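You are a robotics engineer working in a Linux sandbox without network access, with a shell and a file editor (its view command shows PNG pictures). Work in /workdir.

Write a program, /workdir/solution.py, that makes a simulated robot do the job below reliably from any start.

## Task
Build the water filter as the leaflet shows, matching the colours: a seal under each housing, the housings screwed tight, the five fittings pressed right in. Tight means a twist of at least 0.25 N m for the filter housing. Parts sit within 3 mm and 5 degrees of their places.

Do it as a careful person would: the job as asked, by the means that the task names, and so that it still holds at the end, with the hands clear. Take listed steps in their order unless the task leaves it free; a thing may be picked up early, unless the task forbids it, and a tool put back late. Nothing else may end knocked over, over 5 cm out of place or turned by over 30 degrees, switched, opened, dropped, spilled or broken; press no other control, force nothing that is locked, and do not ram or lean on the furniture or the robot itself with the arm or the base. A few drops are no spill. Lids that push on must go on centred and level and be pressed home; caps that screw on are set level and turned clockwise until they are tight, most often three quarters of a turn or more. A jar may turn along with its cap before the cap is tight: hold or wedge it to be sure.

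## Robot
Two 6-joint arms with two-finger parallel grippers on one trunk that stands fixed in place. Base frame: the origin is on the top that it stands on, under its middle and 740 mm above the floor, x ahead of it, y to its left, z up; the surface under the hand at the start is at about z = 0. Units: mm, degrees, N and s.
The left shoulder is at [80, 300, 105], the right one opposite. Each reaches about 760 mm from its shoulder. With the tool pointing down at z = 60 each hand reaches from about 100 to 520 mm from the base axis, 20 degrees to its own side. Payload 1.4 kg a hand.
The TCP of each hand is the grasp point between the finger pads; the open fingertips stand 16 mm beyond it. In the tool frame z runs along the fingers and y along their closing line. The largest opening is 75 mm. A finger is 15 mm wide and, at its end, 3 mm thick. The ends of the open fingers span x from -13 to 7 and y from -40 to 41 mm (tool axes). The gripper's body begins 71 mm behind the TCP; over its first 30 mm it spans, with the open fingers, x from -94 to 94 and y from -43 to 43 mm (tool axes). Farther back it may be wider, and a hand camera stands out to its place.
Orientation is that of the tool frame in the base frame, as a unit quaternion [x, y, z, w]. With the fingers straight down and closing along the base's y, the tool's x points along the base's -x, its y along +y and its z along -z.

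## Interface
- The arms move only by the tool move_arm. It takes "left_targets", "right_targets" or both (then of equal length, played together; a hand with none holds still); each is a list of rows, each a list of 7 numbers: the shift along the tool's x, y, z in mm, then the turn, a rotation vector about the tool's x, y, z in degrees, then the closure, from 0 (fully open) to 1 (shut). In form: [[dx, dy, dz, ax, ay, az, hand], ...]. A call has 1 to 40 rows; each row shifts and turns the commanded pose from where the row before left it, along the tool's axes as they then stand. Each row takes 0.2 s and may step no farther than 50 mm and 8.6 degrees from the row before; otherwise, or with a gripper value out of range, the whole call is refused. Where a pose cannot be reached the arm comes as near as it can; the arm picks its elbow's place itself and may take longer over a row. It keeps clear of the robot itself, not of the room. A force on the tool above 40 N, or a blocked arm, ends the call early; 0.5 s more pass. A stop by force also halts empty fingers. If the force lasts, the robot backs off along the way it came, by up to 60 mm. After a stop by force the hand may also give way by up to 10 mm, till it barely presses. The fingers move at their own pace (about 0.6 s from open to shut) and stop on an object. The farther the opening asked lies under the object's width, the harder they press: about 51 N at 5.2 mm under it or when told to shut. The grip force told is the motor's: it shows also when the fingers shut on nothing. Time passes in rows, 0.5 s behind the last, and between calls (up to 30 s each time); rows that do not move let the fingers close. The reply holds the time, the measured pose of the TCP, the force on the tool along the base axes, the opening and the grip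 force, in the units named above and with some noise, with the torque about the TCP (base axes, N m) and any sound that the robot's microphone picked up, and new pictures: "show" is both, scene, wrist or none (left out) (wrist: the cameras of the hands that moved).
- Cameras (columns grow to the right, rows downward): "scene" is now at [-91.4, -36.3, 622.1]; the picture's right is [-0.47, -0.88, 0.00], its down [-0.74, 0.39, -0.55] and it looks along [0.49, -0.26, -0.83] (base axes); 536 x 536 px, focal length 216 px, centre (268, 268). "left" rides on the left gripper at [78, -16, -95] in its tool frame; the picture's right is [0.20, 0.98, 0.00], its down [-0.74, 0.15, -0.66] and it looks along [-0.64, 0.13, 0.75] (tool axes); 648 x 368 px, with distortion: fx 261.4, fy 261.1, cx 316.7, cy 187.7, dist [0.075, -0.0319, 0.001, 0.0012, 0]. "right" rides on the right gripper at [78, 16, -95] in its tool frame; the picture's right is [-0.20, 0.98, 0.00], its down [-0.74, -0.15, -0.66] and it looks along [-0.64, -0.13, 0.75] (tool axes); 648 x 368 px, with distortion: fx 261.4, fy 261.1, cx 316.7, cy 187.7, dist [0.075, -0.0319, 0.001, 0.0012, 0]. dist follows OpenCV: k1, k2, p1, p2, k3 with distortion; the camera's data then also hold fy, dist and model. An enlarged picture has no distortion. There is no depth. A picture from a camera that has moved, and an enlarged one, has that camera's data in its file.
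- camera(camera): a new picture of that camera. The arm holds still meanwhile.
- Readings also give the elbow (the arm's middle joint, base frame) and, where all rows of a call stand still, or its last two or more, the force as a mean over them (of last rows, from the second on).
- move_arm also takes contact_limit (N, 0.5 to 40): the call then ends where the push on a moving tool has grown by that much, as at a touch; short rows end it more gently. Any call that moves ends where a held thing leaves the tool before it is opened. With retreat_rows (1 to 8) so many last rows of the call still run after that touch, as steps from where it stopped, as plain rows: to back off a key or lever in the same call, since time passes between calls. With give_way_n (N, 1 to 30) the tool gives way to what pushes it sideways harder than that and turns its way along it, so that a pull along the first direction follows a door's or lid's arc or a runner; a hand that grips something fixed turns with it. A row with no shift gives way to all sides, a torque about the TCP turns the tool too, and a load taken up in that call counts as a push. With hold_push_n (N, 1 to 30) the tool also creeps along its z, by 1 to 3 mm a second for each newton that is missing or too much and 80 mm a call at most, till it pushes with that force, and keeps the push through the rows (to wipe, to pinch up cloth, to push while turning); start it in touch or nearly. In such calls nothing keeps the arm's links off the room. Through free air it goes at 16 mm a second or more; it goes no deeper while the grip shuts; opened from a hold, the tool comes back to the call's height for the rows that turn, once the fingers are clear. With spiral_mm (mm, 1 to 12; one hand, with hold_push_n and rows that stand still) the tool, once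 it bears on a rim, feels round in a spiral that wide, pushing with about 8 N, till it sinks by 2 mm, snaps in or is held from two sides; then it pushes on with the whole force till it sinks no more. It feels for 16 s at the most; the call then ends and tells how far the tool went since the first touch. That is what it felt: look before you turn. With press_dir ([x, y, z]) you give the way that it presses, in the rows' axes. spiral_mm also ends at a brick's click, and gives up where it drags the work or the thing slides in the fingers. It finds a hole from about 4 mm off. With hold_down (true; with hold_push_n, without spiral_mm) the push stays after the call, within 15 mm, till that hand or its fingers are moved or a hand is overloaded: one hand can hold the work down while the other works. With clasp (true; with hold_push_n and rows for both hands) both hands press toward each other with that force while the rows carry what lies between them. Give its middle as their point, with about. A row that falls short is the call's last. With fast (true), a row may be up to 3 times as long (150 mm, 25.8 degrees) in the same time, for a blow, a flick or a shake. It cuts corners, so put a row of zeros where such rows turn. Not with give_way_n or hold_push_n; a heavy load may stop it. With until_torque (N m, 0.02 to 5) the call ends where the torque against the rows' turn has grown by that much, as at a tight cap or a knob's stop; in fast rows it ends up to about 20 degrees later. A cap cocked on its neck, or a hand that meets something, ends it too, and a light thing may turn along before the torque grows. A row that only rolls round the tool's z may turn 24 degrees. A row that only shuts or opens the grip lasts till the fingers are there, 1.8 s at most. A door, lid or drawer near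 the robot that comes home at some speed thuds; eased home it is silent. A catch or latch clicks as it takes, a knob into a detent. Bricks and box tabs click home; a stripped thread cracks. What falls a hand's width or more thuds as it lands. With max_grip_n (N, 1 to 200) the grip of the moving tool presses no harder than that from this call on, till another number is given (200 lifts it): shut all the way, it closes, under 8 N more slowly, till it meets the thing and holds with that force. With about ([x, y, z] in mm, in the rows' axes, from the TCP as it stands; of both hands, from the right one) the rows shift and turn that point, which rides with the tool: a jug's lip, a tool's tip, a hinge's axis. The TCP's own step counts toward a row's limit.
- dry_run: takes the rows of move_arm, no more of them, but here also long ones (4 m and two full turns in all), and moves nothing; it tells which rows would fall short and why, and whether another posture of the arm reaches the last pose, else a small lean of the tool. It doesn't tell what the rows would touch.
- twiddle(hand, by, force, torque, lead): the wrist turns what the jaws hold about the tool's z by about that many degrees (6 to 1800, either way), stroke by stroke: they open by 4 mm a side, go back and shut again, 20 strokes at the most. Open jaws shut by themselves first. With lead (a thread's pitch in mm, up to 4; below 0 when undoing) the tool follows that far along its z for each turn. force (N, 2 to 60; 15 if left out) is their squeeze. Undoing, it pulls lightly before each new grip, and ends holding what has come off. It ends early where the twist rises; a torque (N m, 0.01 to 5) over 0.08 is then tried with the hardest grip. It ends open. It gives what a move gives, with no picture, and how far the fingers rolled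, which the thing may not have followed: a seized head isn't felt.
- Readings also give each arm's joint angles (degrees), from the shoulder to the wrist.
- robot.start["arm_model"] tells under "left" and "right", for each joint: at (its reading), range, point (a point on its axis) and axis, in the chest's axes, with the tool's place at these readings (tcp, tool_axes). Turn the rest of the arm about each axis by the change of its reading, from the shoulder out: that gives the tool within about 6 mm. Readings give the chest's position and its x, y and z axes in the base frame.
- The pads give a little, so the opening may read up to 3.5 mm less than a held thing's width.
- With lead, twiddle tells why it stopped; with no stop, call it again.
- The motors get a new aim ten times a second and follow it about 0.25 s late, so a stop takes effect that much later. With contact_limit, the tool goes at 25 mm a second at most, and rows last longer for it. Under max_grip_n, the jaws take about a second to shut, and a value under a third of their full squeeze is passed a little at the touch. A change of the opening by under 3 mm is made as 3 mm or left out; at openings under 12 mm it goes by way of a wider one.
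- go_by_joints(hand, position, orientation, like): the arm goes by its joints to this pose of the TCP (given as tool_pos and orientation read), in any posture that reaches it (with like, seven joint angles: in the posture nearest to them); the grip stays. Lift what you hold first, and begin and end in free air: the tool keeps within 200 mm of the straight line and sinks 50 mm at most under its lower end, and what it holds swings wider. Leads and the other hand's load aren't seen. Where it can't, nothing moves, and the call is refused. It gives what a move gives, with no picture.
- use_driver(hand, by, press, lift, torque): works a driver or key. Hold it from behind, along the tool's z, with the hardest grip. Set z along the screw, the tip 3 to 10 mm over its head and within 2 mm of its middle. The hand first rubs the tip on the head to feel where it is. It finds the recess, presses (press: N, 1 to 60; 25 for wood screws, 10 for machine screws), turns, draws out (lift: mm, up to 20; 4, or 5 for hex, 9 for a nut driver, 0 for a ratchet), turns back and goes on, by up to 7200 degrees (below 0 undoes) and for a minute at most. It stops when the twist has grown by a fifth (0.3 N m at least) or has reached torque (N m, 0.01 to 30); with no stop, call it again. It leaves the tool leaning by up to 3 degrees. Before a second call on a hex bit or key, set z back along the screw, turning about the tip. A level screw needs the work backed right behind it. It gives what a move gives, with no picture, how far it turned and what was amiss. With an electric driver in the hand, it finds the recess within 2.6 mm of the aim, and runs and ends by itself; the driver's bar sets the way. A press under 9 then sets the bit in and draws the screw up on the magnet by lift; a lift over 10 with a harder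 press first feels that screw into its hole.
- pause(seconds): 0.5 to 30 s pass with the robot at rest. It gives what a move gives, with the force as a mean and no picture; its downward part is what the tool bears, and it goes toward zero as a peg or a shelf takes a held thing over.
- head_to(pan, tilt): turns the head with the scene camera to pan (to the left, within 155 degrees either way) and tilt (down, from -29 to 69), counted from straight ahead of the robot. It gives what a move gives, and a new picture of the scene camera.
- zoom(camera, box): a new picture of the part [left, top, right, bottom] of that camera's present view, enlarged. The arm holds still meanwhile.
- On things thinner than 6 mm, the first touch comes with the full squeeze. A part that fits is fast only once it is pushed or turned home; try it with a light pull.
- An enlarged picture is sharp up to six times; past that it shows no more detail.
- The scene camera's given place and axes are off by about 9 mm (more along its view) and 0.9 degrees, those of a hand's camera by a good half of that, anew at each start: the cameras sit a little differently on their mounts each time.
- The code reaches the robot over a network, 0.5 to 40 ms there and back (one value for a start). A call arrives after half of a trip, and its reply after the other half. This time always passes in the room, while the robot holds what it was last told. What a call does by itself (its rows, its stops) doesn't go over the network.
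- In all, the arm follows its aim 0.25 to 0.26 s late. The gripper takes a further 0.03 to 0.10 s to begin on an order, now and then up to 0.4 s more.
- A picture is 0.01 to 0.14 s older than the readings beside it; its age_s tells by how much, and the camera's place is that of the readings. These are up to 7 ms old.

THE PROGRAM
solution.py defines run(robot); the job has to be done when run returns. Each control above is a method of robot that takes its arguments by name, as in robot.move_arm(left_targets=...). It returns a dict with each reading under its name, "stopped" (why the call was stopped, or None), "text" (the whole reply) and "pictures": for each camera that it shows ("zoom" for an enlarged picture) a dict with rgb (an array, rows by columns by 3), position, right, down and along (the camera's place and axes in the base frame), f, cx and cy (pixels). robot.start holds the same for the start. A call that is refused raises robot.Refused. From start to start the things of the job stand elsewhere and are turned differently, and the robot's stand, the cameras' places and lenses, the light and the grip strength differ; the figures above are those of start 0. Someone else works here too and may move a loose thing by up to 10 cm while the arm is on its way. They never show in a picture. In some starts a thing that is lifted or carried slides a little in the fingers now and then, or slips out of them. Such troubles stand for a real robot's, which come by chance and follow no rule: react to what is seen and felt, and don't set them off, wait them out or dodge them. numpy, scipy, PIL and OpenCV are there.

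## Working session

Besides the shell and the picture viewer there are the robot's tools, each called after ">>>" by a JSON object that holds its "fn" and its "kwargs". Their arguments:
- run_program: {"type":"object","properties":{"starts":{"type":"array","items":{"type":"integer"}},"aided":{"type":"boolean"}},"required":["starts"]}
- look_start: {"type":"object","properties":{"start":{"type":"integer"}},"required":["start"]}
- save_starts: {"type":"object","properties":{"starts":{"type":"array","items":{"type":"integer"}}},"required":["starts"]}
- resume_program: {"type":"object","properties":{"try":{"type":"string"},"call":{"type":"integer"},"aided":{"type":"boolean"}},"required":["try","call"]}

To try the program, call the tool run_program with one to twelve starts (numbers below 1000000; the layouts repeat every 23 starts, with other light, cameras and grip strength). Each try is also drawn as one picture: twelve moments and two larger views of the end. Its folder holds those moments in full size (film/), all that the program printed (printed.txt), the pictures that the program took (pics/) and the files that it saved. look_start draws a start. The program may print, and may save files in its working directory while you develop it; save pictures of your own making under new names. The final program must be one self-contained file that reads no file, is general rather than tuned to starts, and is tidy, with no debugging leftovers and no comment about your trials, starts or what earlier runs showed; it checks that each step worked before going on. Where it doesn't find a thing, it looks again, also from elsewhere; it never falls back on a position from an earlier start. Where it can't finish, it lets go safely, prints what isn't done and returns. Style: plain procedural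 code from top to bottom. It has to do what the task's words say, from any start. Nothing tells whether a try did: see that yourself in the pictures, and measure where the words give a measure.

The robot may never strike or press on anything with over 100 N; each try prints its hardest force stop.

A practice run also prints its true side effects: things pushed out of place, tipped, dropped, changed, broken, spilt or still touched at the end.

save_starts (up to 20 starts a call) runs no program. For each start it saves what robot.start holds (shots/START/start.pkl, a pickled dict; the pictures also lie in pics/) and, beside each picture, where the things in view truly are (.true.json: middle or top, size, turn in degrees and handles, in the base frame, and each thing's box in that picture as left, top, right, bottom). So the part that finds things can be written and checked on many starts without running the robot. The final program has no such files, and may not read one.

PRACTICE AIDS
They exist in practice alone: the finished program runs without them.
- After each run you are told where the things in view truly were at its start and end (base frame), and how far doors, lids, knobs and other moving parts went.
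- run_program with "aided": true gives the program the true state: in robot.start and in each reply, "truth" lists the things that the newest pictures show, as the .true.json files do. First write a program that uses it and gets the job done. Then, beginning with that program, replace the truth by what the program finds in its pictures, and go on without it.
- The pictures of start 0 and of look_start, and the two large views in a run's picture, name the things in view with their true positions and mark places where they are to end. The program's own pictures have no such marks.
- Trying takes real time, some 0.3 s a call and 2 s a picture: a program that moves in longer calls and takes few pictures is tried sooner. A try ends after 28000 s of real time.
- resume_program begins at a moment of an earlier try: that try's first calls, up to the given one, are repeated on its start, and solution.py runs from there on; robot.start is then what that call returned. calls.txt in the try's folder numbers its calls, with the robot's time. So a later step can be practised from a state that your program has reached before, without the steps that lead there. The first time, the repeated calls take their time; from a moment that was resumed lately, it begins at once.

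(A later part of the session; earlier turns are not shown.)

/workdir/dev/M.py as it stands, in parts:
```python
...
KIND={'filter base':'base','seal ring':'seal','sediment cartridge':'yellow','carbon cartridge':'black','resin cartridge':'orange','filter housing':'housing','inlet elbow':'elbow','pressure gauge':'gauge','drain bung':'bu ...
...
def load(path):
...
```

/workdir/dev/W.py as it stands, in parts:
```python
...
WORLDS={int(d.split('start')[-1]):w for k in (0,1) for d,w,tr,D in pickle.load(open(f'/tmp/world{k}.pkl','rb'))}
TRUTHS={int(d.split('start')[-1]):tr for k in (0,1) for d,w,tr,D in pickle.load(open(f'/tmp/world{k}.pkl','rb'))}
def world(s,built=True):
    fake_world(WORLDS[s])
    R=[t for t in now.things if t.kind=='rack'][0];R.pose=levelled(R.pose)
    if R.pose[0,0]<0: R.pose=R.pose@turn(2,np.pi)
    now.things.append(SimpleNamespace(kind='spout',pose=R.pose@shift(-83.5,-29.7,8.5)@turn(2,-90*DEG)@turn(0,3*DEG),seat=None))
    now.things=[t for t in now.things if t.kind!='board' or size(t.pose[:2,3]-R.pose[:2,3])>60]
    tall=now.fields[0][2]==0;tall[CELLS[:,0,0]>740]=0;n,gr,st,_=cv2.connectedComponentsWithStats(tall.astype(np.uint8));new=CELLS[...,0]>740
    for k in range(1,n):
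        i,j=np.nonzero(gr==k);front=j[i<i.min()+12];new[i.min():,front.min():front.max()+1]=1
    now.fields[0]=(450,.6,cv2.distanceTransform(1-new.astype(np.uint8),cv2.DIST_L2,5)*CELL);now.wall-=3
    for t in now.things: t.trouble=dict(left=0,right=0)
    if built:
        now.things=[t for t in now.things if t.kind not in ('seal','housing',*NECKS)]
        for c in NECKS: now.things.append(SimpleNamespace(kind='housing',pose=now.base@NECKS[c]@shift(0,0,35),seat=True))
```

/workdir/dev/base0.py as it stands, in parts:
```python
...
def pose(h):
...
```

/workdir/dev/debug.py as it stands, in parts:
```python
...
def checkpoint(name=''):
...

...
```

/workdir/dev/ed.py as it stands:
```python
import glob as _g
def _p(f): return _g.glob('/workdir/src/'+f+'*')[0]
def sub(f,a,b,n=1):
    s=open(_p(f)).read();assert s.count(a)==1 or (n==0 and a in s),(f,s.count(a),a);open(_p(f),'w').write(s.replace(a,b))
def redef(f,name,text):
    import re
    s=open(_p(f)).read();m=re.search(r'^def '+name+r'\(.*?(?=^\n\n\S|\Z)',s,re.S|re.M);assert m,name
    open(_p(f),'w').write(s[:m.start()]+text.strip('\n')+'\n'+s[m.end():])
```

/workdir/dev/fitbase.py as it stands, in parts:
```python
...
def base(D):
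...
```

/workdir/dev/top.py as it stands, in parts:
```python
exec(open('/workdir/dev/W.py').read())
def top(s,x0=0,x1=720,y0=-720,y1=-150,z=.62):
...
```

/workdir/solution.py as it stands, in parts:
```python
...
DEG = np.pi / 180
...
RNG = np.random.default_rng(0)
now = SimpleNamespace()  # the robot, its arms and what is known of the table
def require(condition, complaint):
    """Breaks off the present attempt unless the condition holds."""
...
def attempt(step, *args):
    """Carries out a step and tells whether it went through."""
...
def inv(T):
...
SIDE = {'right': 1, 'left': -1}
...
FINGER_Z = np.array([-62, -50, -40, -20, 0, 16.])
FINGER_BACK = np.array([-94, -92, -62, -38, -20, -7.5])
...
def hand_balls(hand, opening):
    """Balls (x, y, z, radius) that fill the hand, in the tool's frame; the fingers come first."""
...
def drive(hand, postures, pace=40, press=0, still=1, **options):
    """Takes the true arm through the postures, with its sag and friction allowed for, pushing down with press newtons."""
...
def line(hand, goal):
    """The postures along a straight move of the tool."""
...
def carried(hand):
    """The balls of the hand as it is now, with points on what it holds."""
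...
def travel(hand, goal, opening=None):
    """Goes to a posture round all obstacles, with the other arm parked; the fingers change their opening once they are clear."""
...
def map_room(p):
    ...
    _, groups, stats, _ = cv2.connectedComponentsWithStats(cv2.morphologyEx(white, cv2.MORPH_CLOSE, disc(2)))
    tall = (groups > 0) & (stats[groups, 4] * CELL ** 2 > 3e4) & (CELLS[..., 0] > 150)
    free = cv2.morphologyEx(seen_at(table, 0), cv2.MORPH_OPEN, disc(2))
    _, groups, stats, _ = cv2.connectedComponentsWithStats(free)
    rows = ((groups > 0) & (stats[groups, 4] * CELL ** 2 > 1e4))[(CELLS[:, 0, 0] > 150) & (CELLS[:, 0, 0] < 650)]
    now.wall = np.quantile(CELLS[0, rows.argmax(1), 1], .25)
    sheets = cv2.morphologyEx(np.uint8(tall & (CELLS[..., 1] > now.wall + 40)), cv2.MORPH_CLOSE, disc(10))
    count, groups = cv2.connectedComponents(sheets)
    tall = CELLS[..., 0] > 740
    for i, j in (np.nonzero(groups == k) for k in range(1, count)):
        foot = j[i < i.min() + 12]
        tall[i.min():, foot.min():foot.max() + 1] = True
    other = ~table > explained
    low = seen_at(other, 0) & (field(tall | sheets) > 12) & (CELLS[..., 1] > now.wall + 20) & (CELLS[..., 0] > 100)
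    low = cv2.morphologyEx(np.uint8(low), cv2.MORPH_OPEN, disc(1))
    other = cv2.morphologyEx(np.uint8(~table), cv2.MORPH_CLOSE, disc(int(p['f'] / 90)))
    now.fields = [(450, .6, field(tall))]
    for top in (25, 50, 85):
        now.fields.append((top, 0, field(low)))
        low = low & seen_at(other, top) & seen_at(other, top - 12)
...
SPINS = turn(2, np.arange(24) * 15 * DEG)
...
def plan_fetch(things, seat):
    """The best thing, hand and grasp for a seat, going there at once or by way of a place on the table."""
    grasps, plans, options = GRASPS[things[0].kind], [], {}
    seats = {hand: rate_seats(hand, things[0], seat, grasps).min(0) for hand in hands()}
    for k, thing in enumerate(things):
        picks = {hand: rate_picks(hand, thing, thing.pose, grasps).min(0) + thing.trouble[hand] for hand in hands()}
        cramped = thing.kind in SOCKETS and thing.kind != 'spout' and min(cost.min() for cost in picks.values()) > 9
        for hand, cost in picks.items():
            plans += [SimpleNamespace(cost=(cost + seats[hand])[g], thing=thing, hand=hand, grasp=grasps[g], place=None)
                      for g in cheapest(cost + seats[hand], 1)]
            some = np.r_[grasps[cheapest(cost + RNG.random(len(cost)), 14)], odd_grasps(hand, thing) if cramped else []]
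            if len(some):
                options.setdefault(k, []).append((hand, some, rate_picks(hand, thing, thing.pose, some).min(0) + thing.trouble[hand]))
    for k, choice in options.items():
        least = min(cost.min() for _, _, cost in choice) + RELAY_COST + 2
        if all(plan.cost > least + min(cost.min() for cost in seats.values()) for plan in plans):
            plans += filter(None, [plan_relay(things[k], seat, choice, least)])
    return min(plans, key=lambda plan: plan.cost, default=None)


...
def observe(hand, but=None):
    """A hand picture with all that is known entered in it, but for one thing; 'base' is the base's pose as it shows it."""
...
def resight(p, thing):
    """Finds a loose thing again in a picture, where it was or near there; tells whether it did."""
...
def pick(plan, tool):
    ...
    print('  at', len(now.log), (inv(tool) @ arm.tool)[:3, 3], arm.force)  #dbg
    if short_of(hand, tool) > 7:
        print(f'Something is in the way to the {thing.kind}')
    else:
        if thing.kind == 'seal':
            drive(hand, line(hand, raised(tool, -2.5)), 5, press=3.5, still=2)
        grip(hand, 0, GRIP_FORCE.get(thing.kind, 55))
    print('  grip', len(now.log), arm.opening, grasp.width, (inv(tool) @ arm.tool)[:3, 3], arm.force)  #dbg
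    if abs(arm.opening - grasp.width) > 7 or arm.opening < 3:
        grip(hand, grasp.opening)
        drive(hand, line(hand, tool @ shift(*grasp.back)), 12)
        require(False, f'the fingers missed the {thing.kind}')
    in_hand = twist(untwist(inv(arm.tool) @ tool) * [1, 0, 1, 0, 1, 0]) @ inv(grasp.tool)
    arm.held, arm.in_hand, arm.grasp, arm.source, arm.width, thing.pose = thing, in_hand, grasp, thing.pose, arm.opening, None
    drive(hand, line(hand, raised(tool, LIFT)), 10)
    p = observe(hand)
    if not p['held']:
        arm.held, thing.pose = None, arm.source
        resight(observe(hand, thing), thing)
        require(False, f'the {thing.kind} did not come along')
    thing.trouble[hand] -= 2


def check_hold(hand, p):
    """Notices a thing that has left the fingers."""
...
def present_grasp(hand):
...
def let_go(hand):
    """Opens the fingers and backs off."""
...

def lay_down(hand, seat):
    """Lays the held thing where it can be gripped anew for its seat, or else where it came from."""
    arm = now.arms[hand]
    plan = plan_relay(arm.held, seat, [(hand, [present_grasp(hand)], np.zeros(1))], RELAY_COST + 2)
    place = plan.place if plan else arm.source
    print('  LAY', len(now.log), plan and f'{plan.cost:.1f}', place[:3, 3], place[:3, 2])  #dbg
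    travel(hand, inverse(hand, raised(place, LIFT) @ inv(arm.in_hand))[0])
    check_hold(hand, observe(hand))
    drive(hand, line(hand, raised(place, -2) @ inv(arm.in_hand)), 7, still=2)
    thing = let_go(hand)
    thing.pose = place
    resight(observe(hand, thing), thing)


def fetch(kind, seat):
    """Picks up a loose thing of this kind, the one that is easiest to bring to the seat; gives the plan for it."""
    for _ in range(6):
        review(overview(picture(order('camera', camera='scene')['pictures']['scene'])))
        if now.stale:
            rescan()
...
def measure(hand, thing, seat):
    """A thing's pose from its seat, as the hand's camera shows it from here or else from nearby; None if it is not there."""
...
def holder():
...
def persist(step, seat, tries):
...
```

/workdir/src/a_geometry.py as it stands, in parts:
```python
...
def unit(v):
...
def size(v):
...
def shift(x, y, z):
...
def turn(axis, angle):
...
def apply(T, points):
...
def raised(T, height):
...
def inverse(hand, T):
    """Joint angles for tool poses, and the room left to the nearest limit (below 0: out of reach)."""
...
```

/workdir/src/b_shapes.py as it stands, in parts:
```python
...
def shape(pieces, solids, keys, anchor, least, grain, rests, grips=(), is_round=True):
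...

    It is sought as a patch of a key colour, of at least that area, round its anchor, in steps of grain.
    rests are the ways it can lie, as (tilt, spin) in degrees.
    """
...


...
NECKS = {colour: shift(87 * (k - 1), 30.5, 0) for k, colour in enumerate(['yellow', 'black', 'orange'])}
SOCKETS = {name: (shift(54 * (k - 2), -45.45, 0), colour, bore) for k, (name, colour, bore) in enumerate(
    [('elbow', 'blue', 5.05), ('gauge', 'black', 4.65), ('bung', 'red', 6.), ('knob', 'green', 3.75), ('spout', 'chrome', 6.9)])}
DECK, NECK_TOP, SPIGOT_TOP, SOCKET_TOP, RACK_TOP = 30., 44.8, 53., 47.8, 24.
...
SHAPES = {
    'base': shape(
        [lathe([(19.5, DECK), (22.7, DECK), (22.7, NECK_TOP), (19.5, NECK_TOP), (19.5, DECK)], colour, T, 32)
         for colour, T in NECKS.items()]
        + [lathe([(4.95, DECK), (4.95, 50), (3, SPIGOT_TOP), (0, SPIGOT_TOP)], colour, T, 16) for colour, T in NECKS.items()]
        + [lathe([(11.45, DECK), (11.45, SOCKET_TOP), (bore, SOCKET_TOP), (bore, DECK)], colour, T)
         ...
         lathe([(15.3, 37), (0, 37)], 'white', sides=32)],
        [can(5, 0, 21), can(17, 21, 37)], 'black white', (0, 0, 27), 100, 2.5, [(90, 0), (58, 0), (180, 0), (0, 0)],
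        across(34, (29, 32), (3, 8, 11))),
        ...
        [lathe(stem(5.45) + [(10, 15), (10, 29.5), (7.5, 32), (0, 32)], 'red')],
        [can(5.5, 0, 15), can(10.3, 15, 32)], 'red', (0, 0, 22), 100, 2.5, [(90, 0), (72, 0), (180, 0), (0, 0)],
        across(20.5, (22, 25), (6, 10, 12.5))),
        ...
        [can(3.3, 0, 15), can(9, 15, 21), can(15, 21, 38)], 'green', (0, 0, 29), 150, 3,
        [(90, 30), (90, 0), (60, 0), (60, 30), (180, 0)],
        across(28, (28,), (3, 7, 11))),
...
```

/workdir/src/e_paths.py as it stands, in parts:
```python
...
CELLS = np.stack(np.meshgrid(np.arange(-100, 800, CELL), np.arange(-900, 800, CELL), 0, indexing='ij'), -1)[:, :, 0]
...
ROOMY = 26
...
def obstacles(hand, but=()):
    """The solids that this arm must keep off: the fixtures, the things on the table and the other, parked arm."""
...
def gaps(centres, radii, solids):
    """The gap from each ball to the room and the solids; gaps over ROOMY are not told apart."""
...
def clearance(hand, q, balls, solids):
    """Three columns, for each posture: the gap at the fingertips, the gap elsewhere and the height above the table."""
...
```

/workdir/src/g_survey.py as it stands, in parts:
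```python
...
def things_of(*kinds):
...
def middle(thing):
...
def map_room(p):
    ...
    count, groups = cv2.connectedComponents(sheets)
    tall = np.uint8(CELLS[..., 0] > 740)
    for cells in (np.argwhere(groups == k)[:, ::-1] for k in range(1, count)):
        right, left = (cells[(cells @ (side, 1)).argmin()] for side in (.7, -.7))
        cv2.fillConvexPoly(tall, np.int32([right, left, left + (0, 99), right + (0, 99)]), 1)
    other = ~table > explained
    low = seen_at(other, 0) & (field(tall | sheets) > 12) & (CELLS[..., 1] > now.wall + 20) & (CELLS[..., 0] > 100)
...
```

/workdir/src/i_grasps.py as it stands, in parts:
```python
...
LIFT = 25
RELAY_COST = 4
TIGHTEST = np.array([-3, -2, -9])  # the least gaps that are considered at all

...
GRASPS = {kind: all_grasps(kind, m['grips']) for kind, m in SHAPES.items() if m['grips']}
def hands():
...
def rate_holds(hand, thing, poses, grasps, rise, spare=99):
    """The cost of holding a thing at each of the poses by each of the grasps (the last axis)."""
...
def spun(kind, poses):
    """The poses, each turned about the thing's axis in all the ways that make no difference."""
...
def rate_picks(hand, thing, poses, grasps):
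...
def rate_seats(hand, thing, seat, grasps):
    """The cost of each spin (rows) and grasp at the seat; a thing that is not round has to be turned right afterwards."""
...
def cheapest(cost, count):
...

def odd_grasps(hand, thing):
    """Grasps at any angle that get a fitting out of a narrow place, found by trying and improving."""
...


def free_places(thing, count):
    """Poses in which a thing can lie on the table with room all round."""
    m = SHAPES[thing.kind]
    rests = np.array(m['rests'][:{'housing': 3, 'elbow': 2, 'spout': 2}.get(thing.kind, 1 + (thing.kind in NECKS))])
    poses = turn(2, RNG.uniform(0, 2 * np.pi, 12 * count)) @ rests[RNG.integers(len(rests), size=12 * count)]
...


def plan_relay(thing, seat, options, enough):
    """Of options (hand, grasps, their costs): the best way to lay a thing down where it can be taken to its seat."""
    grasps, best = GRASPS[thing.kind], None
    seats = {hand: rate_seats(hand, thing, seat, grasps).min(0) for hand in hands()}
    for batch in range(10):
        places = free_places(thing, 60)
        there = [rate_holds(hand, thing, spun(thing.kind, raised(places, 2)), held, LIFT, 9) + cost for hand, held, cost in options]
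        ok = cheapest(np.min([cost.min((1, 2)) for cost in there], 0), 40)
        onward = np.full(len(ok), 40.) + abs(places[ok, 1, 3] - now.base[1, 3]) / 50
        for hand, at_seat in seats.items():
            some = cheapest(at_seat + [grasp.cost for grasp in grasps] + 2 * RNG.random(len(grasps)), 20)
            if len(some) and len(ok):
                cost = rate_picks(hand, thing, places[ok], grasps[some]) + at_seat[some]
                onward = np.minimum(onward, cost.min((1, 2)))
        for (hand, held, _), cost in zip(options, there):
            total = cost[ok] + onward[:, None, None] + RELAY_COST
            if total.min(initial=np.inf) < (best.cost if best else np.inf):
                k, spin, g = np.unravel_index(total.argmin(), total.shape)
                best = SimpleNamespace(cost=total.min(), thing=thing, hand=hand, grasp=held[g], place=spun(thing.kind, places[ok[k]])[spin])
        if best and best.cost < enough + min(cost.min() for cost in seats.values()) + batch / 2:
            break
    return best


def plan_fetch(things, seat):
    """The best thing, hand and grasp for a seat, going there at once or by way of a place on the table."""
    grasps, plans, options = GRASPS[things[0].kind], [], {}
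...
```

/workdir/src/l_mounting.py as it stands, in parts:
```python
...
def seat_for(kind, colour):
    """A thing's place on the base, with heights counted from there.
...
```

View /tmp/a.png

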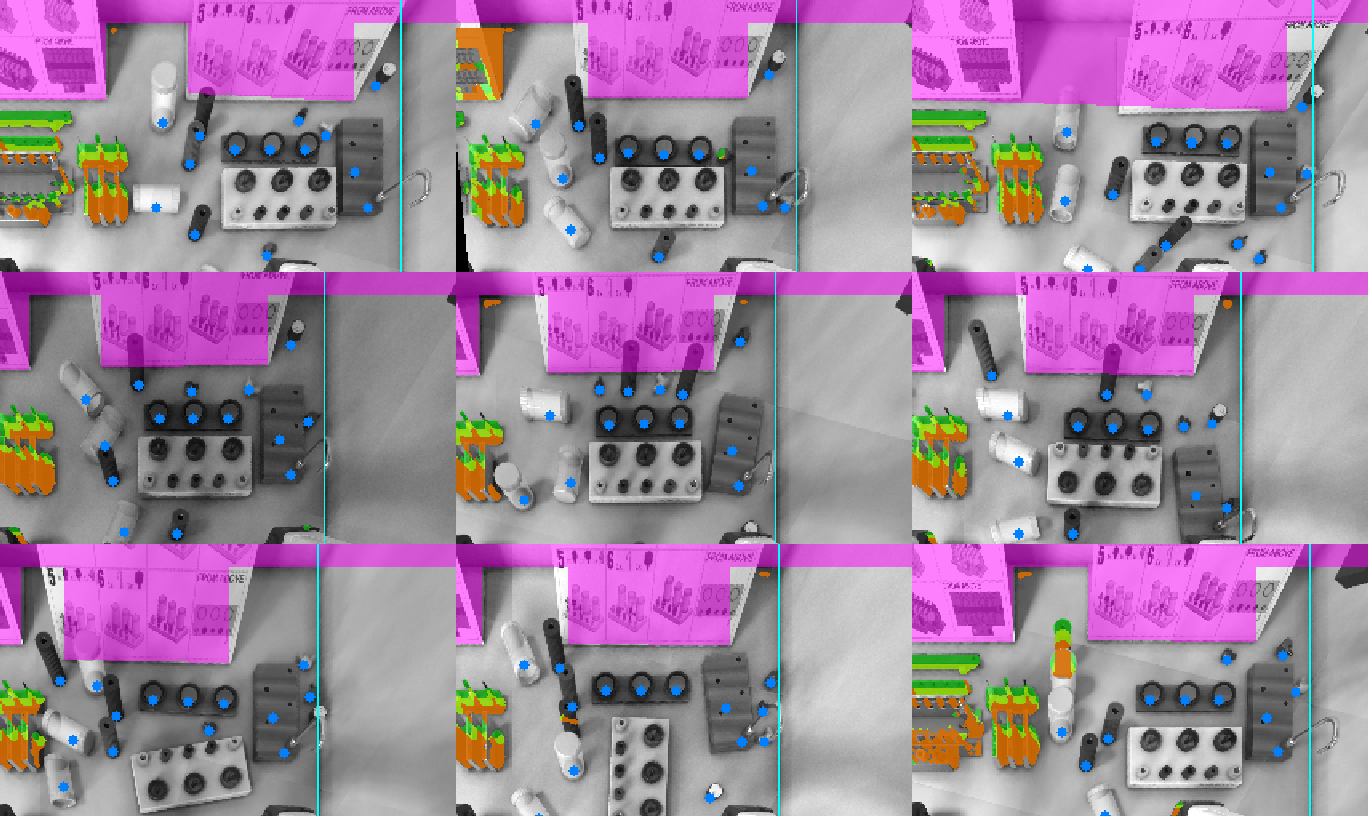

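```bash
cd /workdir; python - <<'E'
exec(open('/workdir/dev/ed.py').read())
sub('g','''    for cells in (np.argwhere(groups == k)[:, ::-1] for k in range(1, count)):
        right, left = (cells[(cells @ (side, 1)).argmin()] for side in (.7, -.7))
        cv2.fillConvexPoly(tall, np.int32([right, left, left + (0, 99), right + (0, 99)]), 1)
''','''    for i, j in (np.nonzero(groups == k) for k in range(1, count)):
        tall[i.min():, j[(i + .7 * j).argmin()]:j[(i - .7 * j).argmin()] + 1] = True
''')
sub('g',"    tall = np.uint8(CELLS[..., 0] > 740)\n","    tall = CELLS[..., 0] > 740\n")
redef('i','rate','''
def lowest(tools, balls):
    return (tools[..., 2, :3] @ balls[:, :3].T + tools[..., 2, 3:] - balls[:, 3]).min(-1)


def rate(hand, tools, backs, balls, rise, solids, slack=0):
    """What it costs to have the tool at these poses, to rise from there and to back off; inf where it cannot.

    With slack, poses that fail by less than that many mm or degrees get a cost too.
    """
    cost, ok = np.full(len(tools), np.inf), np.nonzero(lowest(tools, balls) > .5)[0]
    if len(ok):
        ok = ok[inverse(hand, tools[ok])[1] > (3 - slack) * DEG]
    if not len(ok):
        return cost
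    tools, backs = tools[ok], backs[ok]
    poses = [tools] + [tools @ shift(*backs.T * part) for part in (1, .5) if backs.any()]
    q, room = inverse(hand, np.stack(poses + [raised(tools, rise / part) for part in (1, 2) if rise > 50 * (part - 1)]))
    gap = np.c_[np.full((len(ok), 3), 99.), room.min(0) / DEG]
    for postures in q:
        left = (gap > TIGHTEST - slack).all(1)
        if left.any():
            gap[left, :3] = np.minimum(gap[left, :3], clearance(hand, postures[left], balls, solids))
    view = np.arcsin(tools[:, 2, :3] @ unit(now.arms[hand].eye[:3, 3])) / DEG
    tips, rest, _, room = gap.T
    short = np.c_[(9 - tips) / 4, (1 - tips) * 1.5, (18 - rest) / 5, 4 - rest, (14 - room) / 8, 4 - room, (36 - view) / 20]
    cost[ok] = np.where((gap > TIGHTEST - slack).all(1), (np.maximum(short, 0) ** 2).sum(1), np.inf)
    return cost
''')
sub('i',"TIGHTEST = np.array([-3, -2, -9])  # the least gaps that are considered at all","TIGHTEST = np.array([-4, -2, -9, 3])  # the least gaps, and room at the joints, that are considered at all")
redef('i','odd_grasps','''
def straddled(m, local, margin):
    """The leftmost and rightmost of a thing's points that lie between the fingers, taken as larger by a margin."""
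    points = m['fine'] @ np.swapaxes(local[:, :3, :3], 1, 2) + local[:, None, :3, 3]
    x, y, z = np.moveaxis(points, -1, 0)
    inside = (x < 7 + margin) & (x > np.interp(z, FINGER_Z, FINGER_BACK) - margin) & (z < 16 + margin)
    weights = [np.exp(np.where(inside, side * y, -99) / .7) for side in (-1, 1)]
    return [(weight[..., None] * points).sum(1) / weight.sum(1)[:, None] for weight in weights]


def odd_grasps(hand, thing):
    """Grasps at any angle, on any part of a fitting, that get it out of a narrow place; found by trying and improving."""
    m, solids, back = SHAPES[thing.kind], obstacles(hand, [thing]), np.array([0, 0, -40])
    reach = np.array([16, 16, 6, np.pi, 40 * DEG, 65 * DEG, 5, 4])
    tries = RNG.uniform(-1, 1, (6000, 8)) * reach
    for spread in (.16, .12, .08, .06, .04, .03, .02, 0):
        yaw, roll, pitch, spare, aside = tries[:, 3:].T
        tools = (shift(*(apply(thing.pose, m['anchor']) + tries[:, :3]).T) @ turn(2, yaw) @ turn(0, roll)
                 @ turn(1, np.pi + pitch) @ shift(0, 0, -11))
        left, right = (end[:, 1] for end in straddled(m, inv(tools) @ thing.pose, 2))
        tools, openings = tools @ shift(0, (left + right) / 2 + aside, 0), np.clip((right - left + 14 + spare) // 3 * 3, 15, 75)
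        cost = np.zeros(len(tries))
        for opening in np.unique(openings):
            some, balls = openings == opening, hand_balls(hand, opening)
            tools[some] = raised(tools[some], np.maximum(1 - lowest(tools[some], balls), 0))
            cost[some] = rate(hand, tools[some], np.resize(back, (some.sum(), 3)), balls, LIFT, solids, 400 * max(spread - .03, 0))
        (left, right), (one, other) = (straddled(m, inv(tools) @ thing.pose, margin) for margin in (2, -1.5))
        width, own = other[:, 1] - one[:, 1], 4
        for fault in (np.maximum(6 - openings / 2 - left[:, 1], 0) / 2, np.maximum(6 - openings / 2 + right[:, 1], 0) / 2,
                      (right[:, 1] - left[:, 1] - width) / 1.5, size((other - one)[:, ::2]) / np.maximum(width, .1) / .2,
                      (one + other)[:, 1] / 6, np.maximum(10 - width, 0)):
            own = own + fault ** 2
        best = cheapest(cost + own, 24)
        if not len(best):
            return []
        tries = np.r_[tries[best], tries[best].repeat(25, 0) + RNG.normal(0, spread, (25 * len(best), 8)) * np.minimum(reach, 20 * reach[4])]
    return [SimpleNamespace(tool=inv(thing.pose) @ tools[k], width=width[k], opening=openings[k], cost=own[k], back=back, odd=True)
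            for k in best[:4]]
''')
sub('i',"* np.minimum(reach, 20 * reach[4])]","* [20, 20, 12, 2, 1, 1.5, 10, 8]]")
s=open('dev/W.py').read()
a=s.index("    now.things.append(SimpleNamespace(kind='spout'");b=s.index("    for t in now.things: t.trouble")
s=s[:a]+'''    if not things_of('spout'): now.things.append(SimpleNamespace(kind='spout',pose=R.pose@shift(-83.5,-29.7,8.5)@turn(2,-90*DEG)@turn(0,3*DEG),seat=None))
    for t in TRUTHS[s]:
        k=KIND.get(t['name'])
        if k in SOCKETS and (not things_of(k) or k=='bung'):
            now.things=[x for x in now.things if x.kind!=k]
            T=turn(2,(t['yaw']+{'elbow':-88}.get(k,180))*DEG)@SHAPES[k]['rests'][3 if k=='gauge' else 0]
            T[:2,3]+=apply(inv(DS[s]),t['centre'])[:2]-apply(T,SHAPES[k]['centre'])[:2]
            now.things.append(SimpleNamespace(kind=k,pose=T,seat=None))
    now.fields[1:]=[(a,b,np.where(np.min([size(CELLS-middle(t)*[1,1,0]) for t in things_of(*SOCKETS)],0)<70,99,f)) for a,b,f in now.fields[1:]]
'''+s[b:]
s=s.replace("def world(","DS={int(d.split('start')[-1]):D for k in (0,1) for d,w,tr,D in pickle.load(open(f'/tmp/world{k}.pkl','rb'))}\ndef world(")
open('dev/W.py','w').write(s)
E
(python dev/t3.py 0 > /tmp/o0 2>&1 & python dev/t3.py 1 > /tmp/o1 2>&1; wait); grep -c Traceback /tmp/o0 /tmp/o1
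cat > dev/t11.py <<'E'
exec(open('/workdir/dev/W.py').read())
for s in sorted(WORLDS)[int(sys.argv[1])::2]:
    world(s)
    for k in ('bung','gauge','elbow','spout','knob'):
        for t in things_of(k):
            c=min(rate_picks(h,t,t.pose,GRASPS[k]).min() for h in SIDE)
            if c>9 and k!='spout':
                t0=time.time();G=odd_grasps('right',t);o=''
                if G:
                    g=G[0];T=t.pose@g.tool;q,room=inverse('right',T[None])
                    o='own %.0f total %.0f w%.0f o%.0f z %s y %s gaps %s room %.0f'%(g.cost,rate_picks('right',t,t.pose,[g]).min(),g.width,g.opening,T[:3,2],T[:3,1],clearance('right',q,hand_balls('right',g.opening),obstacles('right',[t]))[0].round(),room[0]/DEG)
                print(s,k,'%.0f'%c,o,'%.0fs'%(time.time()-t0),flush=True)
            t.pose=now.base@SOCKETS[k][0]@shift(0,0,SOCKET_TOP-15)
E
(python dev/t11.py 0 > /tmp/o0 2>&1 & python dev/t11.py 1 > /tmp/o1 2>&1; wait); cat /tmp/o0 /tmp/o1
```

```text
/tmp/o0:0
/tmp/o1:0
0 elbow 33 own 4 total 4 w45 o60 z [ 0.03 -0.23 -0.97] y [ 0.99  0.16 -0.  ] gaps [10. 24.  2.] room 30 2s
0 knob inf own 4 total 5 w17 o30 z [-0.2   0.06 -0.98] y [ 0.97 -0.14 -0.2 ] gaps [20. 15. 15.] room 19 3s
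2 gauge 62 own 4 total 5 w35 o48 z [-0.3  -0.06 -0.95] y [ 0.86  0.42 -0.3 ] gaps [ 8. 16. 20.] room 19 3s
2 elbow 18 own 4 total 6 w12 o24 z [ 0.48 -0.35 -0.8 ] y [ 0.13  0.93 -0.34] gaps [26. 17.  1.] room 34 2s
2 knob inf own 5 total 7 w11 o24 z [ 0.16 -0.28 -0.95] y [-0.18  0.94 -0.3 ] gaps [ 3. 20. 13.] room 43 2s
4 knob inf own 5 total 8 w21 o33 z [ 0.31 -0.35 -0.88] y [-0.37  0.81 -0.46] gaps [ 3. 11.  6.] room 16 2s
10 gauge inf own 6 total 10 w34 o45 z [ 0.6  -0.34 -0.73] y [-0.31  0.73 -0.6 ] gaps [ 4. 13.  9.] room 57 2s
10 elbow inf own 9 total 16 w12 o21 z [ 0.08 -0.43 -0.9 ] y [ 0.28  0.88 -0.39] gaps [2. 9. 2.] room 52 2s
13 elbow inf own 11 total 17 w11 o27 z [-0.16 -0.55 -0.82] y [ 0.25  0.78 -0.57] gaps [11.  6.  1.] room 31 2s
13 knob inf own 4 total 4 w21 o33 z [ 0.31 -0.41 -0.86] y [-0.45  0.73 -0.51] gaps [ 9. 18. 12.] room 55 1s
17 elbow inf own 5 total 8 w12 o24 z [ 0.25 -0.32 -0.91] y [ 0.08  0.95 -0.31] gaps [ 5. 11.  1.] room 47 2s
20 bung 13 own 4 total 4 w19 o36 z [ 0.45 -0.11 -0.89] y [0.89 0.05 0.45] gaps [26. 18.  2.] room 50 2s
20 elbow inf own 5 total 10 w27 o36 z [ 0.1  -0.28 -0.96] y [-0.52  0.8  -0.28] gaps [ 3. 10.  4.] room 48 2s
20 knob inf own 5 total 5 w26 o36 z [ 0.25 -0.29 -0.92] y [-0.21  0.91 -0.35] gaps [ 8. 17. 13.] room 45 2s
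1 gauge inf own 6 total 49 w33 o42 z [ 0.01 -0.22 -0.98] y [ 0.87  0.47 -0.1 ] gaps [ 7. -1. 26.] room 12 2s
3 bung inf own 6 total 12 w17 o33 z [ 0.08 -0.17 -0.98] y [-0.47  0.86 -0.19] gaps [ 2. 11. 12.] room 41 2s
3 elbow inf own 12 total 24 w25 o30 z [-0.16 -0.13 -0.98] y [-0.36  0.93 -0.06] gaps [0. 6. 7.] room 29 2s
8 gauge 34 own 4 total 6 w35 o48 z [-0.04 -0.42 -0.91] y [-0.69  0.67 -0.28] gaps [ 4. 16. 19.] room 34 2s
8 elbow inf own 4 total 4 w18 o30 z [ 0.05 -0.26 -0.96] y [-0.57  0.78 -0.24] gaps [ 9. 17.  2.] room 22 2s
8 knob inf own 4 total 4 w15 o27 z [ 0.12 -0.48 -0.87] y [-0.4   0.78 -0.48] gaps [ 8. 18. 17.] room 43 2s
12 elbow inf own 4 total 7 w28 o45 z [-0.12 -0.55 -0.82] y [ 0.99  0.03 -0.17] gaps [ 6. 12.  1.] room 26 2s
14 elbow inf own 4 total 5 w17 o30 z [-0.23 -0.36 -0.9 ] y [-0.97  0.03  0.24] gaps [13. 14.  2.] room 22 3s
19 gauge 21 own 5 total 6 w33 o48 z [ 0.28 -0.43 -0.86] y [-0.59  0.63 -0.51] gaps [ 6. 16. 12.] room 44 2s
19 elbow inf own 4 total 4 w26 o39 z [ 0.03  0.27 -0.96] y [-0.99  0.12  0.01] gaps [20. 17.  6.] room 16 3s
22 elbow 39 own 4 total 4 w41 o54 z [ 0.06 -0.05 -1.  ] y [-1.   -0.04 -0.05] gaps [14. 24.  1.] room 25 2s
22 knob inf own 5 total 7 w22 o36 z [ 0.1  -0.67 -0.73] y [0.99 0.04 0.09] gaps [ 9. 16. 17.] room 36 2s
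```

```bash
cd /workdir; python - <<'E'
exec(open('/workdir/dev/ed.py').read())
sub('i',"for margin in (2, -1.5))","for margin in (2, -3))")
sub('i',"np.maximum(10 - width, 0)):","np.maximum(8 - width, 0)):")
sub('b',"100, 2.5, [(90, 0), (58, 0), (180, 0), (0, 0)],","100, 2.5, [(0, 0), (90, 0), (58, 0), (180, 0)],")
sub('b',"[(90, 0), (72, 0), (180, 0), (0, 0)]","[(90, 0), (0, 0), (72, 0), (180, 0)]")
sub('b',"[(90, 30), (90, 0), (60, 0), (60, 30), (180, 0)]","[(90, 30), (60, 0), (90, 0), (60, 30), (180, 0)]")
sub('b',"rests are the ways it can lie, as (tilt, spin) in degrees.","rests are the ways it can lie, as (tilt, spin) in degrees; it is laid down in one of the first two.")
sub('i',"m['rests'][:{'housing': 3, 'elbow': 2, 'spout': 2}.get(thing.kind, 1 + (thing.kind in NECKS))]","m['rests'][:2]")
redef('i','plan_relay','''
def plan_relay(thing, seat, options, enough):
    """Of options (hand, grasps, their costs): the best way to lay a thing down where it can be taken to its seat."""
    grasps, best = GRASPS[thing.kind], None
    seats = {hand: rate_seats(hand, thing, seat, grasps).min(0) for hand in hands()}
    for batch in range(12):
        rest = SHAPES[thing.kind]['rests'][:2][-batch % 2 - 1]
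        above = [lowest(spun(thing.kind, rest) @ grasp.tool, hand_balls('right', grasp.opening)).max() > .5 for grasp in grasps]
        places = free_places(thing, rest, 70)
        there = [rate_holds(hand, thing, spun(thing.kind, raised(places, 2)), held, LIFT, 9) + cost for hand, held, cost in options]
        ok = cheapest(np.min([cost.min((1, 2)) for cost in there], 0), 40)
        onward = np.full(len(ok), 40.) + abs(places[ok, 1, 3] - now.base[1, 3]) / 50
        for hand, at_seat in seats.items():
            some = cheapest(np.where(above, at_seat + [grasp.cost for grasp in grasps] + 2 * RNG.random(len(grasps)), np.inf), 16)
            if len(some) and len(ok):
                cost = rate_picks(hand, thing, places[ok], grasps[some]) + at_seat[some]
                onward = np.minimum(onward, cost.min((1, 2)))
        for (hand, held, _), cost in zip(options, there):
            total = cost[ok] + onward[:, None, None] + RELAY_COST + 3 * (thing.kind in SOCKETS) * rest[2, 2]
            if total.min(initial=np.inf) < (best.cost if best else np.inf):
                k, spin, g = np.unravel_index(total.argmin(), total.shape)
                best = SimpleNamespace(cost=total.min(), thing=thing, hand=hand, grasp=held[g], place=spun(thing.kind, places[ok[k]])[spin])
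        if best and batch and best.cost < enough + min(cost.min() for cost in seats.values()) + batch / 2:
            break
    return best
''')
sub('i',"[:2][-batch % 2 - 1]","[:2][batch % 2 - 1]")
redef('i','free_places','''
def free_places(thing, rest, count):
    """Poses in which a thing can rest like this on the table, with room all round."""
    m, poses = SHAPES[thing.kind], turn(2, RNG.uniform(0, 2 * np.pi, 12 * count)) @ rest
    poses[:, :2, 3] += RNG.uniform((110, -560), (560, 240), (12 * count, 2)) - poses[:, :2, :3] @ m['centre']
    dots = np.swapaxes(poses[:, :3, :3] @ m['dots'].T, 1, 2) + poses[:, None, :3, 3]
    return poses[gaps(dots, np.full(len(m['dots']), 6.), obstacles('right', [thing])).min(1) > ROOMY - 1][:count]
''')
s=open('dev/W.py').read().replace("rests'][3 if k=='gauge' else 0]","rests'][0]");open('dev/W.py','w').write(s)
E
cat > dev/t12.py <<'E'
exec(open('/workdir/dev/W.py').read())
def lean(g): return '%d/w%d/o%d'%(np.degrees(np.arctan2(g.tool[2,0],-g.tool[2,2])),g.width,g.opening)
for s in sorted(WORLDS)[int(sys.argv[1])::2]:
    world(s);out=f'{s}: ';t0=time.time()
    for kind in ('bung','gauge','elbow','spout','knob'):
        t=things_of(kind)[0];seat=seat_for(kind,None);pl=plan_fetch([t],seat)
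        if pl is None: out+=f'{kind[:3]}:NONE '
        else: out+=f'{kind[:3]}:{pl.cost:.0f}{pl.hand[0]}{"*" if pl.place is not None else ""}{"o"*pl.grasp.odd}'+(f'({lean(pl.grasp)} p{rate_picks(pl.hand,t,t.pose,[pl.grasp]).min():.0f} s{min(rate_seats(h,t,seat,GRASPS[kind]).min() for h in SIDE):.0f}) ' if pl.cost>14 else ' ')
        t.pose,t.seat=now.base@seat.pose,seat
    print(out,'%.0fs'%(time.time()-t0),flush=True)
E
(python dev/t12.py 0 > /tmp/o0 2>&1 & python dev/t12.py 1 > /tmp/o1 2>&1; wait); cat /tmp/o0 /tmp/o1
```

```text
0: bun:14r* gau:9r elb:17r*o(-109/w45/o66 p4 s1) spo:5r kno:18r*o(-47/w17/o33 p5 s5)  17s
2: bun:14r*(110/w20/o35 p1 s1) gau:14r*o elb:23r*o(46/w32/o45 p7 s1) spo:8r kno:23r*o(-103/w29/o42 p9 s5)  29s
4: bun:13r* gau:1r elb:19r*(-110/w33/o48 p1 s1) spo:7r kno:20r*o(124/w21/o33 p10 s0)  13s
10: bun:9r gau:20r*o(-28/w35/o48 p11 s1) elb:29r*o(-10/w11/o21 p16 s1) spo:6r kno:15r*(99/w28/o43 p3 s5)  24s
13: bun:16r*(89/w20/o35 p6 s1) gau:6r elb:23r*o(156/w11/o24 p7 s1) spo:7r kno:15r*o(36/w29/o42 p5 s0)  16s
Traceback (most recent call last):
  File "/workdir/dev/t12.py", line 6, in <module>
    t=things_of(kind)[0];seat=seat_for(kind,None);pl=plan_fetch([t],seat)
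      ~~~~~~~~~~~~~~~^^^
IndexError: list index out of range
1: bun:7r gau:56l*o(30/w28/o39 p48 s0) elb:14r* spo:4r kno:8r  25s
3: bun:24r*o(19/w17/o27 p13 s1) gau:11r elb:44r*o(-83/w11/o27 p29 s1) spo:4r kno:11r*  15s
8: bun:11r* gau:15r*o(25/w32/o48 p7 s0) elb:27r*o(101/w12/o24 p8 s1) spo:7r kno:17r*o(83/w16/o33 p7 s0)  23s
12: bun:12l* gau:1r elb:21r*o(-99/w27/o45 p8 s1) spo:7r kno:11r*  12s
14: bun:12r* gau:0l elb:18r*o(-69/w16/o30 p6 s1) spo:4r kno:10r*  16s
19: bun:11r* gau:17r*o(-52/w36/o51 p8 s0) elb:18r*o(89/w40/o51 p5 s1) spo:7r kno:11r*  25s
22: bun:7l gau:9r elb:16r*o(-11/w40/o54 p4 s1) spo:4r kno:17r*o(-25/w24/o39 p9 s0)  12s
```

```bash
cd /workdir; cat dev/debug.py build.py; python - <<'E'
exec(open('/workdir/dev/ed.py').read())
sub('i',"def plan_relay(thing, seat, options, enough):","def plan_relay(thing, seat, options, enough, rests):")
sub('i',"""        rest = SHAPES[thing.kind]['rests'][:2][batch % 2 - 1]
""","""        rest = rests[batch % len(rests)]
""")
sub('i',"[plan_relay(things[k], seat, choice, least)]","[plan_relay(things[k], seat, choice, least, SHAPES[things[k].kind]['rests'][:2])]")
sub('i',"3 * (thing.kind in SOCKETS) * rest[2, 2]","3 * (thing.kind in SOCKETS and rest[2, 2] > .9)")
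sub('k',"    if abs(arm.opening - grasp.width) > 7 or arm.opening < 3:","    if arm.closure < 1 or arm.opening < 3 or abs(arm.opening - grasp.width) > 7 and not grasp.odd:")
sub('k',"""    arm.held, arm.in_hand, arm.grasp, arm.source, arm.width, thing.pose = thing, in_hand, grasp, thing.pose, arm.opening, None
""","""    arm.held, arm.in_hand, arm.grasp, arm.doubts = thing, in_hand, grasp, 2 * grasp.odd
    source, thing.pose = thing.pose, None
""")
sub('k',"arm.held, thing.pose = None, arm.source","arm.held, thing.pose = None, source")
redef('k','lay_down','''
def lay_down(hand, seat):
    """Lays the held thing where it can be gripped anew for its seat; failing that, as it hangs from the fingers."""
    arm = now.arms[hand]
    m, options = SHAPES[arm.held.kind], [(hand, [present_grasp(hand)], np.zeros(1))]
    down = turn(1, np.pi)
    hanging = raised(down, 3 - lowest(down, carried(hand) + [0, 0, 0, 1])) @ arm.in_hand
    plan = (plan_relay(arm.held, seat, options, RELAY_COST + 2, m['rests'][:2])
            or plan_relay(arm.held, seat, options, 50, [hanging]))
    require(plan, f'there is no room to lay the {arm.held.kind} down')
    print('  LAY', len(now.log), f'{plan.cost:.1f}', plan.place[:3, 3], plan.place[:3, 2])  #dbg
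    travel(hand, inverse(hand, raised(plan.place, LIFT) @ inv(arm.in_hand))[0])
    check_hold(hand, observe(hand))
    tool = plan.place @ inv(arm.in_hand)
    drive(hand, line(hand, raised(tool, -1.5 - np.clip(lowest(tool, carried(hand)), -8, 8))), 7, still=2)
    thing = let_go(hand)
    thing.pose = plan.place
    resight(observe(hand, thing), thing)
''')
redef('l','mount','''
def bring(seat):
    """Brings a thing to its seat, by way of the table where it has to be gripped anew, and lets go of it there."""
    for _ in range(5):
        plan = None if holder() else fetch(seat.kind, seat)
        hand = holder()
        arm = now.arms[hand]
        cost = rate_seats(hand, arm.held, seat, [present_grasp(hand)])[:, 0]
        if arm.doubts < 2 and cost.min() < (40 if plan is None or plan.place is None else 2):
            break
        lay_down(hand, seat)
    require(arm.held, f'the {seat.kind} cannot be brought to its place')
    spin = SPINS[cost.argmin()]
    print('SEAT', len(now.log), seat.kind, f'{cost.min():.1f}', cost.argmin() * 15)  #dbg
    checkpoint('held ' + seat.kind)  #dbg
    arm.doubts += 1
    travel(hand, inverse(hand, raised(now.base @ seat.pose @ spin, seat.rise + 4) @ inv(arm.in_hand))[0])
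    seat.entered = False
    if not attempt(insert, hand, seat, spin) and not seat.entered and observe(hand)['held']:
        arm.held.trouble[hand] += 1.5
        drive(hand, line(hand, raised(arm.tool, max(5, seat.rise + seat.pose[2, 3] - (arm.tool @ arm.in_hand)[2, 3]))), 10)
        require(False, f'the {seat.kind} has to be brought in anew')
    arm.held.seat, seat.thing, seat.hand = seat, arm.held, hand
    let_go(hand)


def mount(seat):
    """Puts a thing in its seat and checks how it sits."""
    if not seat.thing:
        bring(seat)
    thing = seat.thing
    found = measure(seat.hand, thing, seat)
    if not seat.snapped and (found is None or found[2, 3] > (13.3 if seat.kind == 'housing' else 11 if seat.kind in SOCKETS else 3)):
        thing.seat = seat.thing = None
        resight(observe(seat.hand, thing), thing)
        require(False, f'the {seat.kind} does not sit right')
''')
E
cat > dev/x_fit.py <<'E'
def plan_job():
    now.seats = [seat_for(kind, SOCKETS[kind][1]) for kind in ('bung', 'gauge', 'elbow', 'spout', 'knob')]
    for c in NECKS: now.things.append(SimpleNamespace(kind='housing',pose=now.base@NECKS[c]@shift(0,0,35),seat=True,trouble={}))
def build():
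    while now.seats:
        seat=now.seats[0]
        def one():
            if not seat.thing:
                persist(mount, seat, 4)
                checkpoint('mounted ' + seat.kind)
            if not seat.snapped: persist(press, seat, 2)
            if not SHAPES[seat.kind]['round']: persist(align, seat, 2)
        if not attempt(one):
            print('Not done:',seat.kind)
            if holder(): attempt(lay_down,holder(),seat)
        now.seats.pop(0)
        checkpoint('done ' + seat.kind)
E
python build.py dev/x_fit.py; tail -30 solution.py
```

```text
import pickle, time, traceback, zlib
cv2.setNumThreads(1)
np.set_printoptions(precision=1, suppress=True, linewidth=200)


def state():
    d = {k: v for k, v in vars(now).items() if k not in ('robot', 'log', 'notes')}
    if 'scene' in d:
        d['scene'] = {k: v for k, v in d['scene'].items() if k not in ('image', 'screens', 'known')}
    return zlib.compress(pickle.dumps(d), 1)


def checkpoint(name=''):
    n = len(now.log)
    open(f'state_{n}.pkl', 'wb').write(state())
    print('==', n, name, 'cpu %.0f' % time.process_time(), 't %.0f' % max([l[2].get('time_s', 0) for l in now.log if l] + [0]), flush=True)


def dump():
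    pickle.dump((now.log, now.notes), open('log.pkl', 'wb'))


def restore(robot, path):
    vars(now).update(pickle.loads(zlib.decompress(open(path, 'rb').read())))
    now.robot, now.notes = robot, []
    vars(now).setdefault('stale', False)
    for seat in now.seats:
        vars(seat).update(vars(seat_for(seat.kind, seat.colour)), **{k: v for k, v in vars(seat).items() if k in ('thing', 'snapped', 'turned', 'entered')})
    now.log = [None] * int(path.split('_')[-1][:-4])
    take_readings(robot.start)


def quietly(job):
    """Sends the debug prints to trace.txt and shows only the setbacks."""
    import sys
    out, sys.stdout = sys.stdout, open('trace.txt', 'w', buffering=1)
    try:
        job()
    except BaseException:
        print('CRASH', ' | '.join(l.strip() for l in traceback.format_exc().splitlines() if not set(l) <= set(' ~^'))[-600:])
    finally:
        sys.stdout = out
        dump()
        lines = [l for l in open('trace.txt') if l.startswith(('Setback', 'Not done', 'CRASH'))]
        print(''.join([l[9:] for l in lines if l.startswith('Setback')][:6] + [l for l in lines if l.startswith('Not')][:1] + [l for l in lines if l.startswith('CRASH')]), 'calls', len(now.log), 'cpu %.0f' % time.process_time())


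if 'run' in globals():
    real_run = run

    def run(robot):
        quietly(lambda: real_run(robot))
import sys,glob
final='--final' in sys.argv
extra=[a for a in sys.argv[1:] if not a.startswith('--')]
src=''.join(open(f).read() for f in sorted(glob.glob('/workdir/src/*.py')))
if final:
    src=''.join(l for l in src.splitlines(True) if not l.rstrip().endswith('#dbg'))
else:
    src=src.replace('import cv2\n','import os\nos.environ["OMP_NUM_THREADS"]=os.environ["OPENBLAS_NUM_THREADS"]="1"\nimport cv2\n',1)+open('/workdir/dev/debug.py').read()
for f in extra: src+='\n'+open(f).read()
open('/workdir/solution.py','w').write(src)
compile(src,'solution.py','exec');print(len(src.splitlines()),'lines')
2070 lines
    finally:
        sys.stdout = out
        dump()
        lines = [l for l in open('trace.txt') if l.startswith(('Setback', 'Not done', 'CRASH'))]
        print(''.join([l[9:] for l in lines if l.startswith('Setback')][:6] + [l for l in lines if l.startswith('Not')][:1] + [l for l in lines if l.startswith('CRASH')]), 'calls', len(now.log), 'cpu %.0f' % time.process_time())


if 'run' in globals():
    real_run = run

    def run(robot):
        quietly(lambda: real_run(robot))

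def plan_job():
    now.seats = [seat_for(kind, SOCKETS[kind][1]) for kind in ('bung', 'gauge', 'elbow', 'spout', 'knob')]
    for c in NECKS: now.things.append(SimpleNamespace(kind='housing',pose=now.base@NECKS[c]@shift(0,0,35),seat=True,trouble={}))
def build():
    while now.seats:
        seat=now.seats[0]
        def one():
            if not seat.thing:
                persist(mount, seat, 4)
                checkpoint('mounted ' + seat.kind)
            if not seat.snapped: persist(press, seat, 2)
            if not SHAPES[seat.kind]['round']: persist(align, seat, 2)
        if not attempt(one):
            print('Not done:',seat.kind)
            if holder(): attempt(lay_down,holder(),seat)
        now.seats.pop(0)
        checkpoint('done ' + seat.kind)
```

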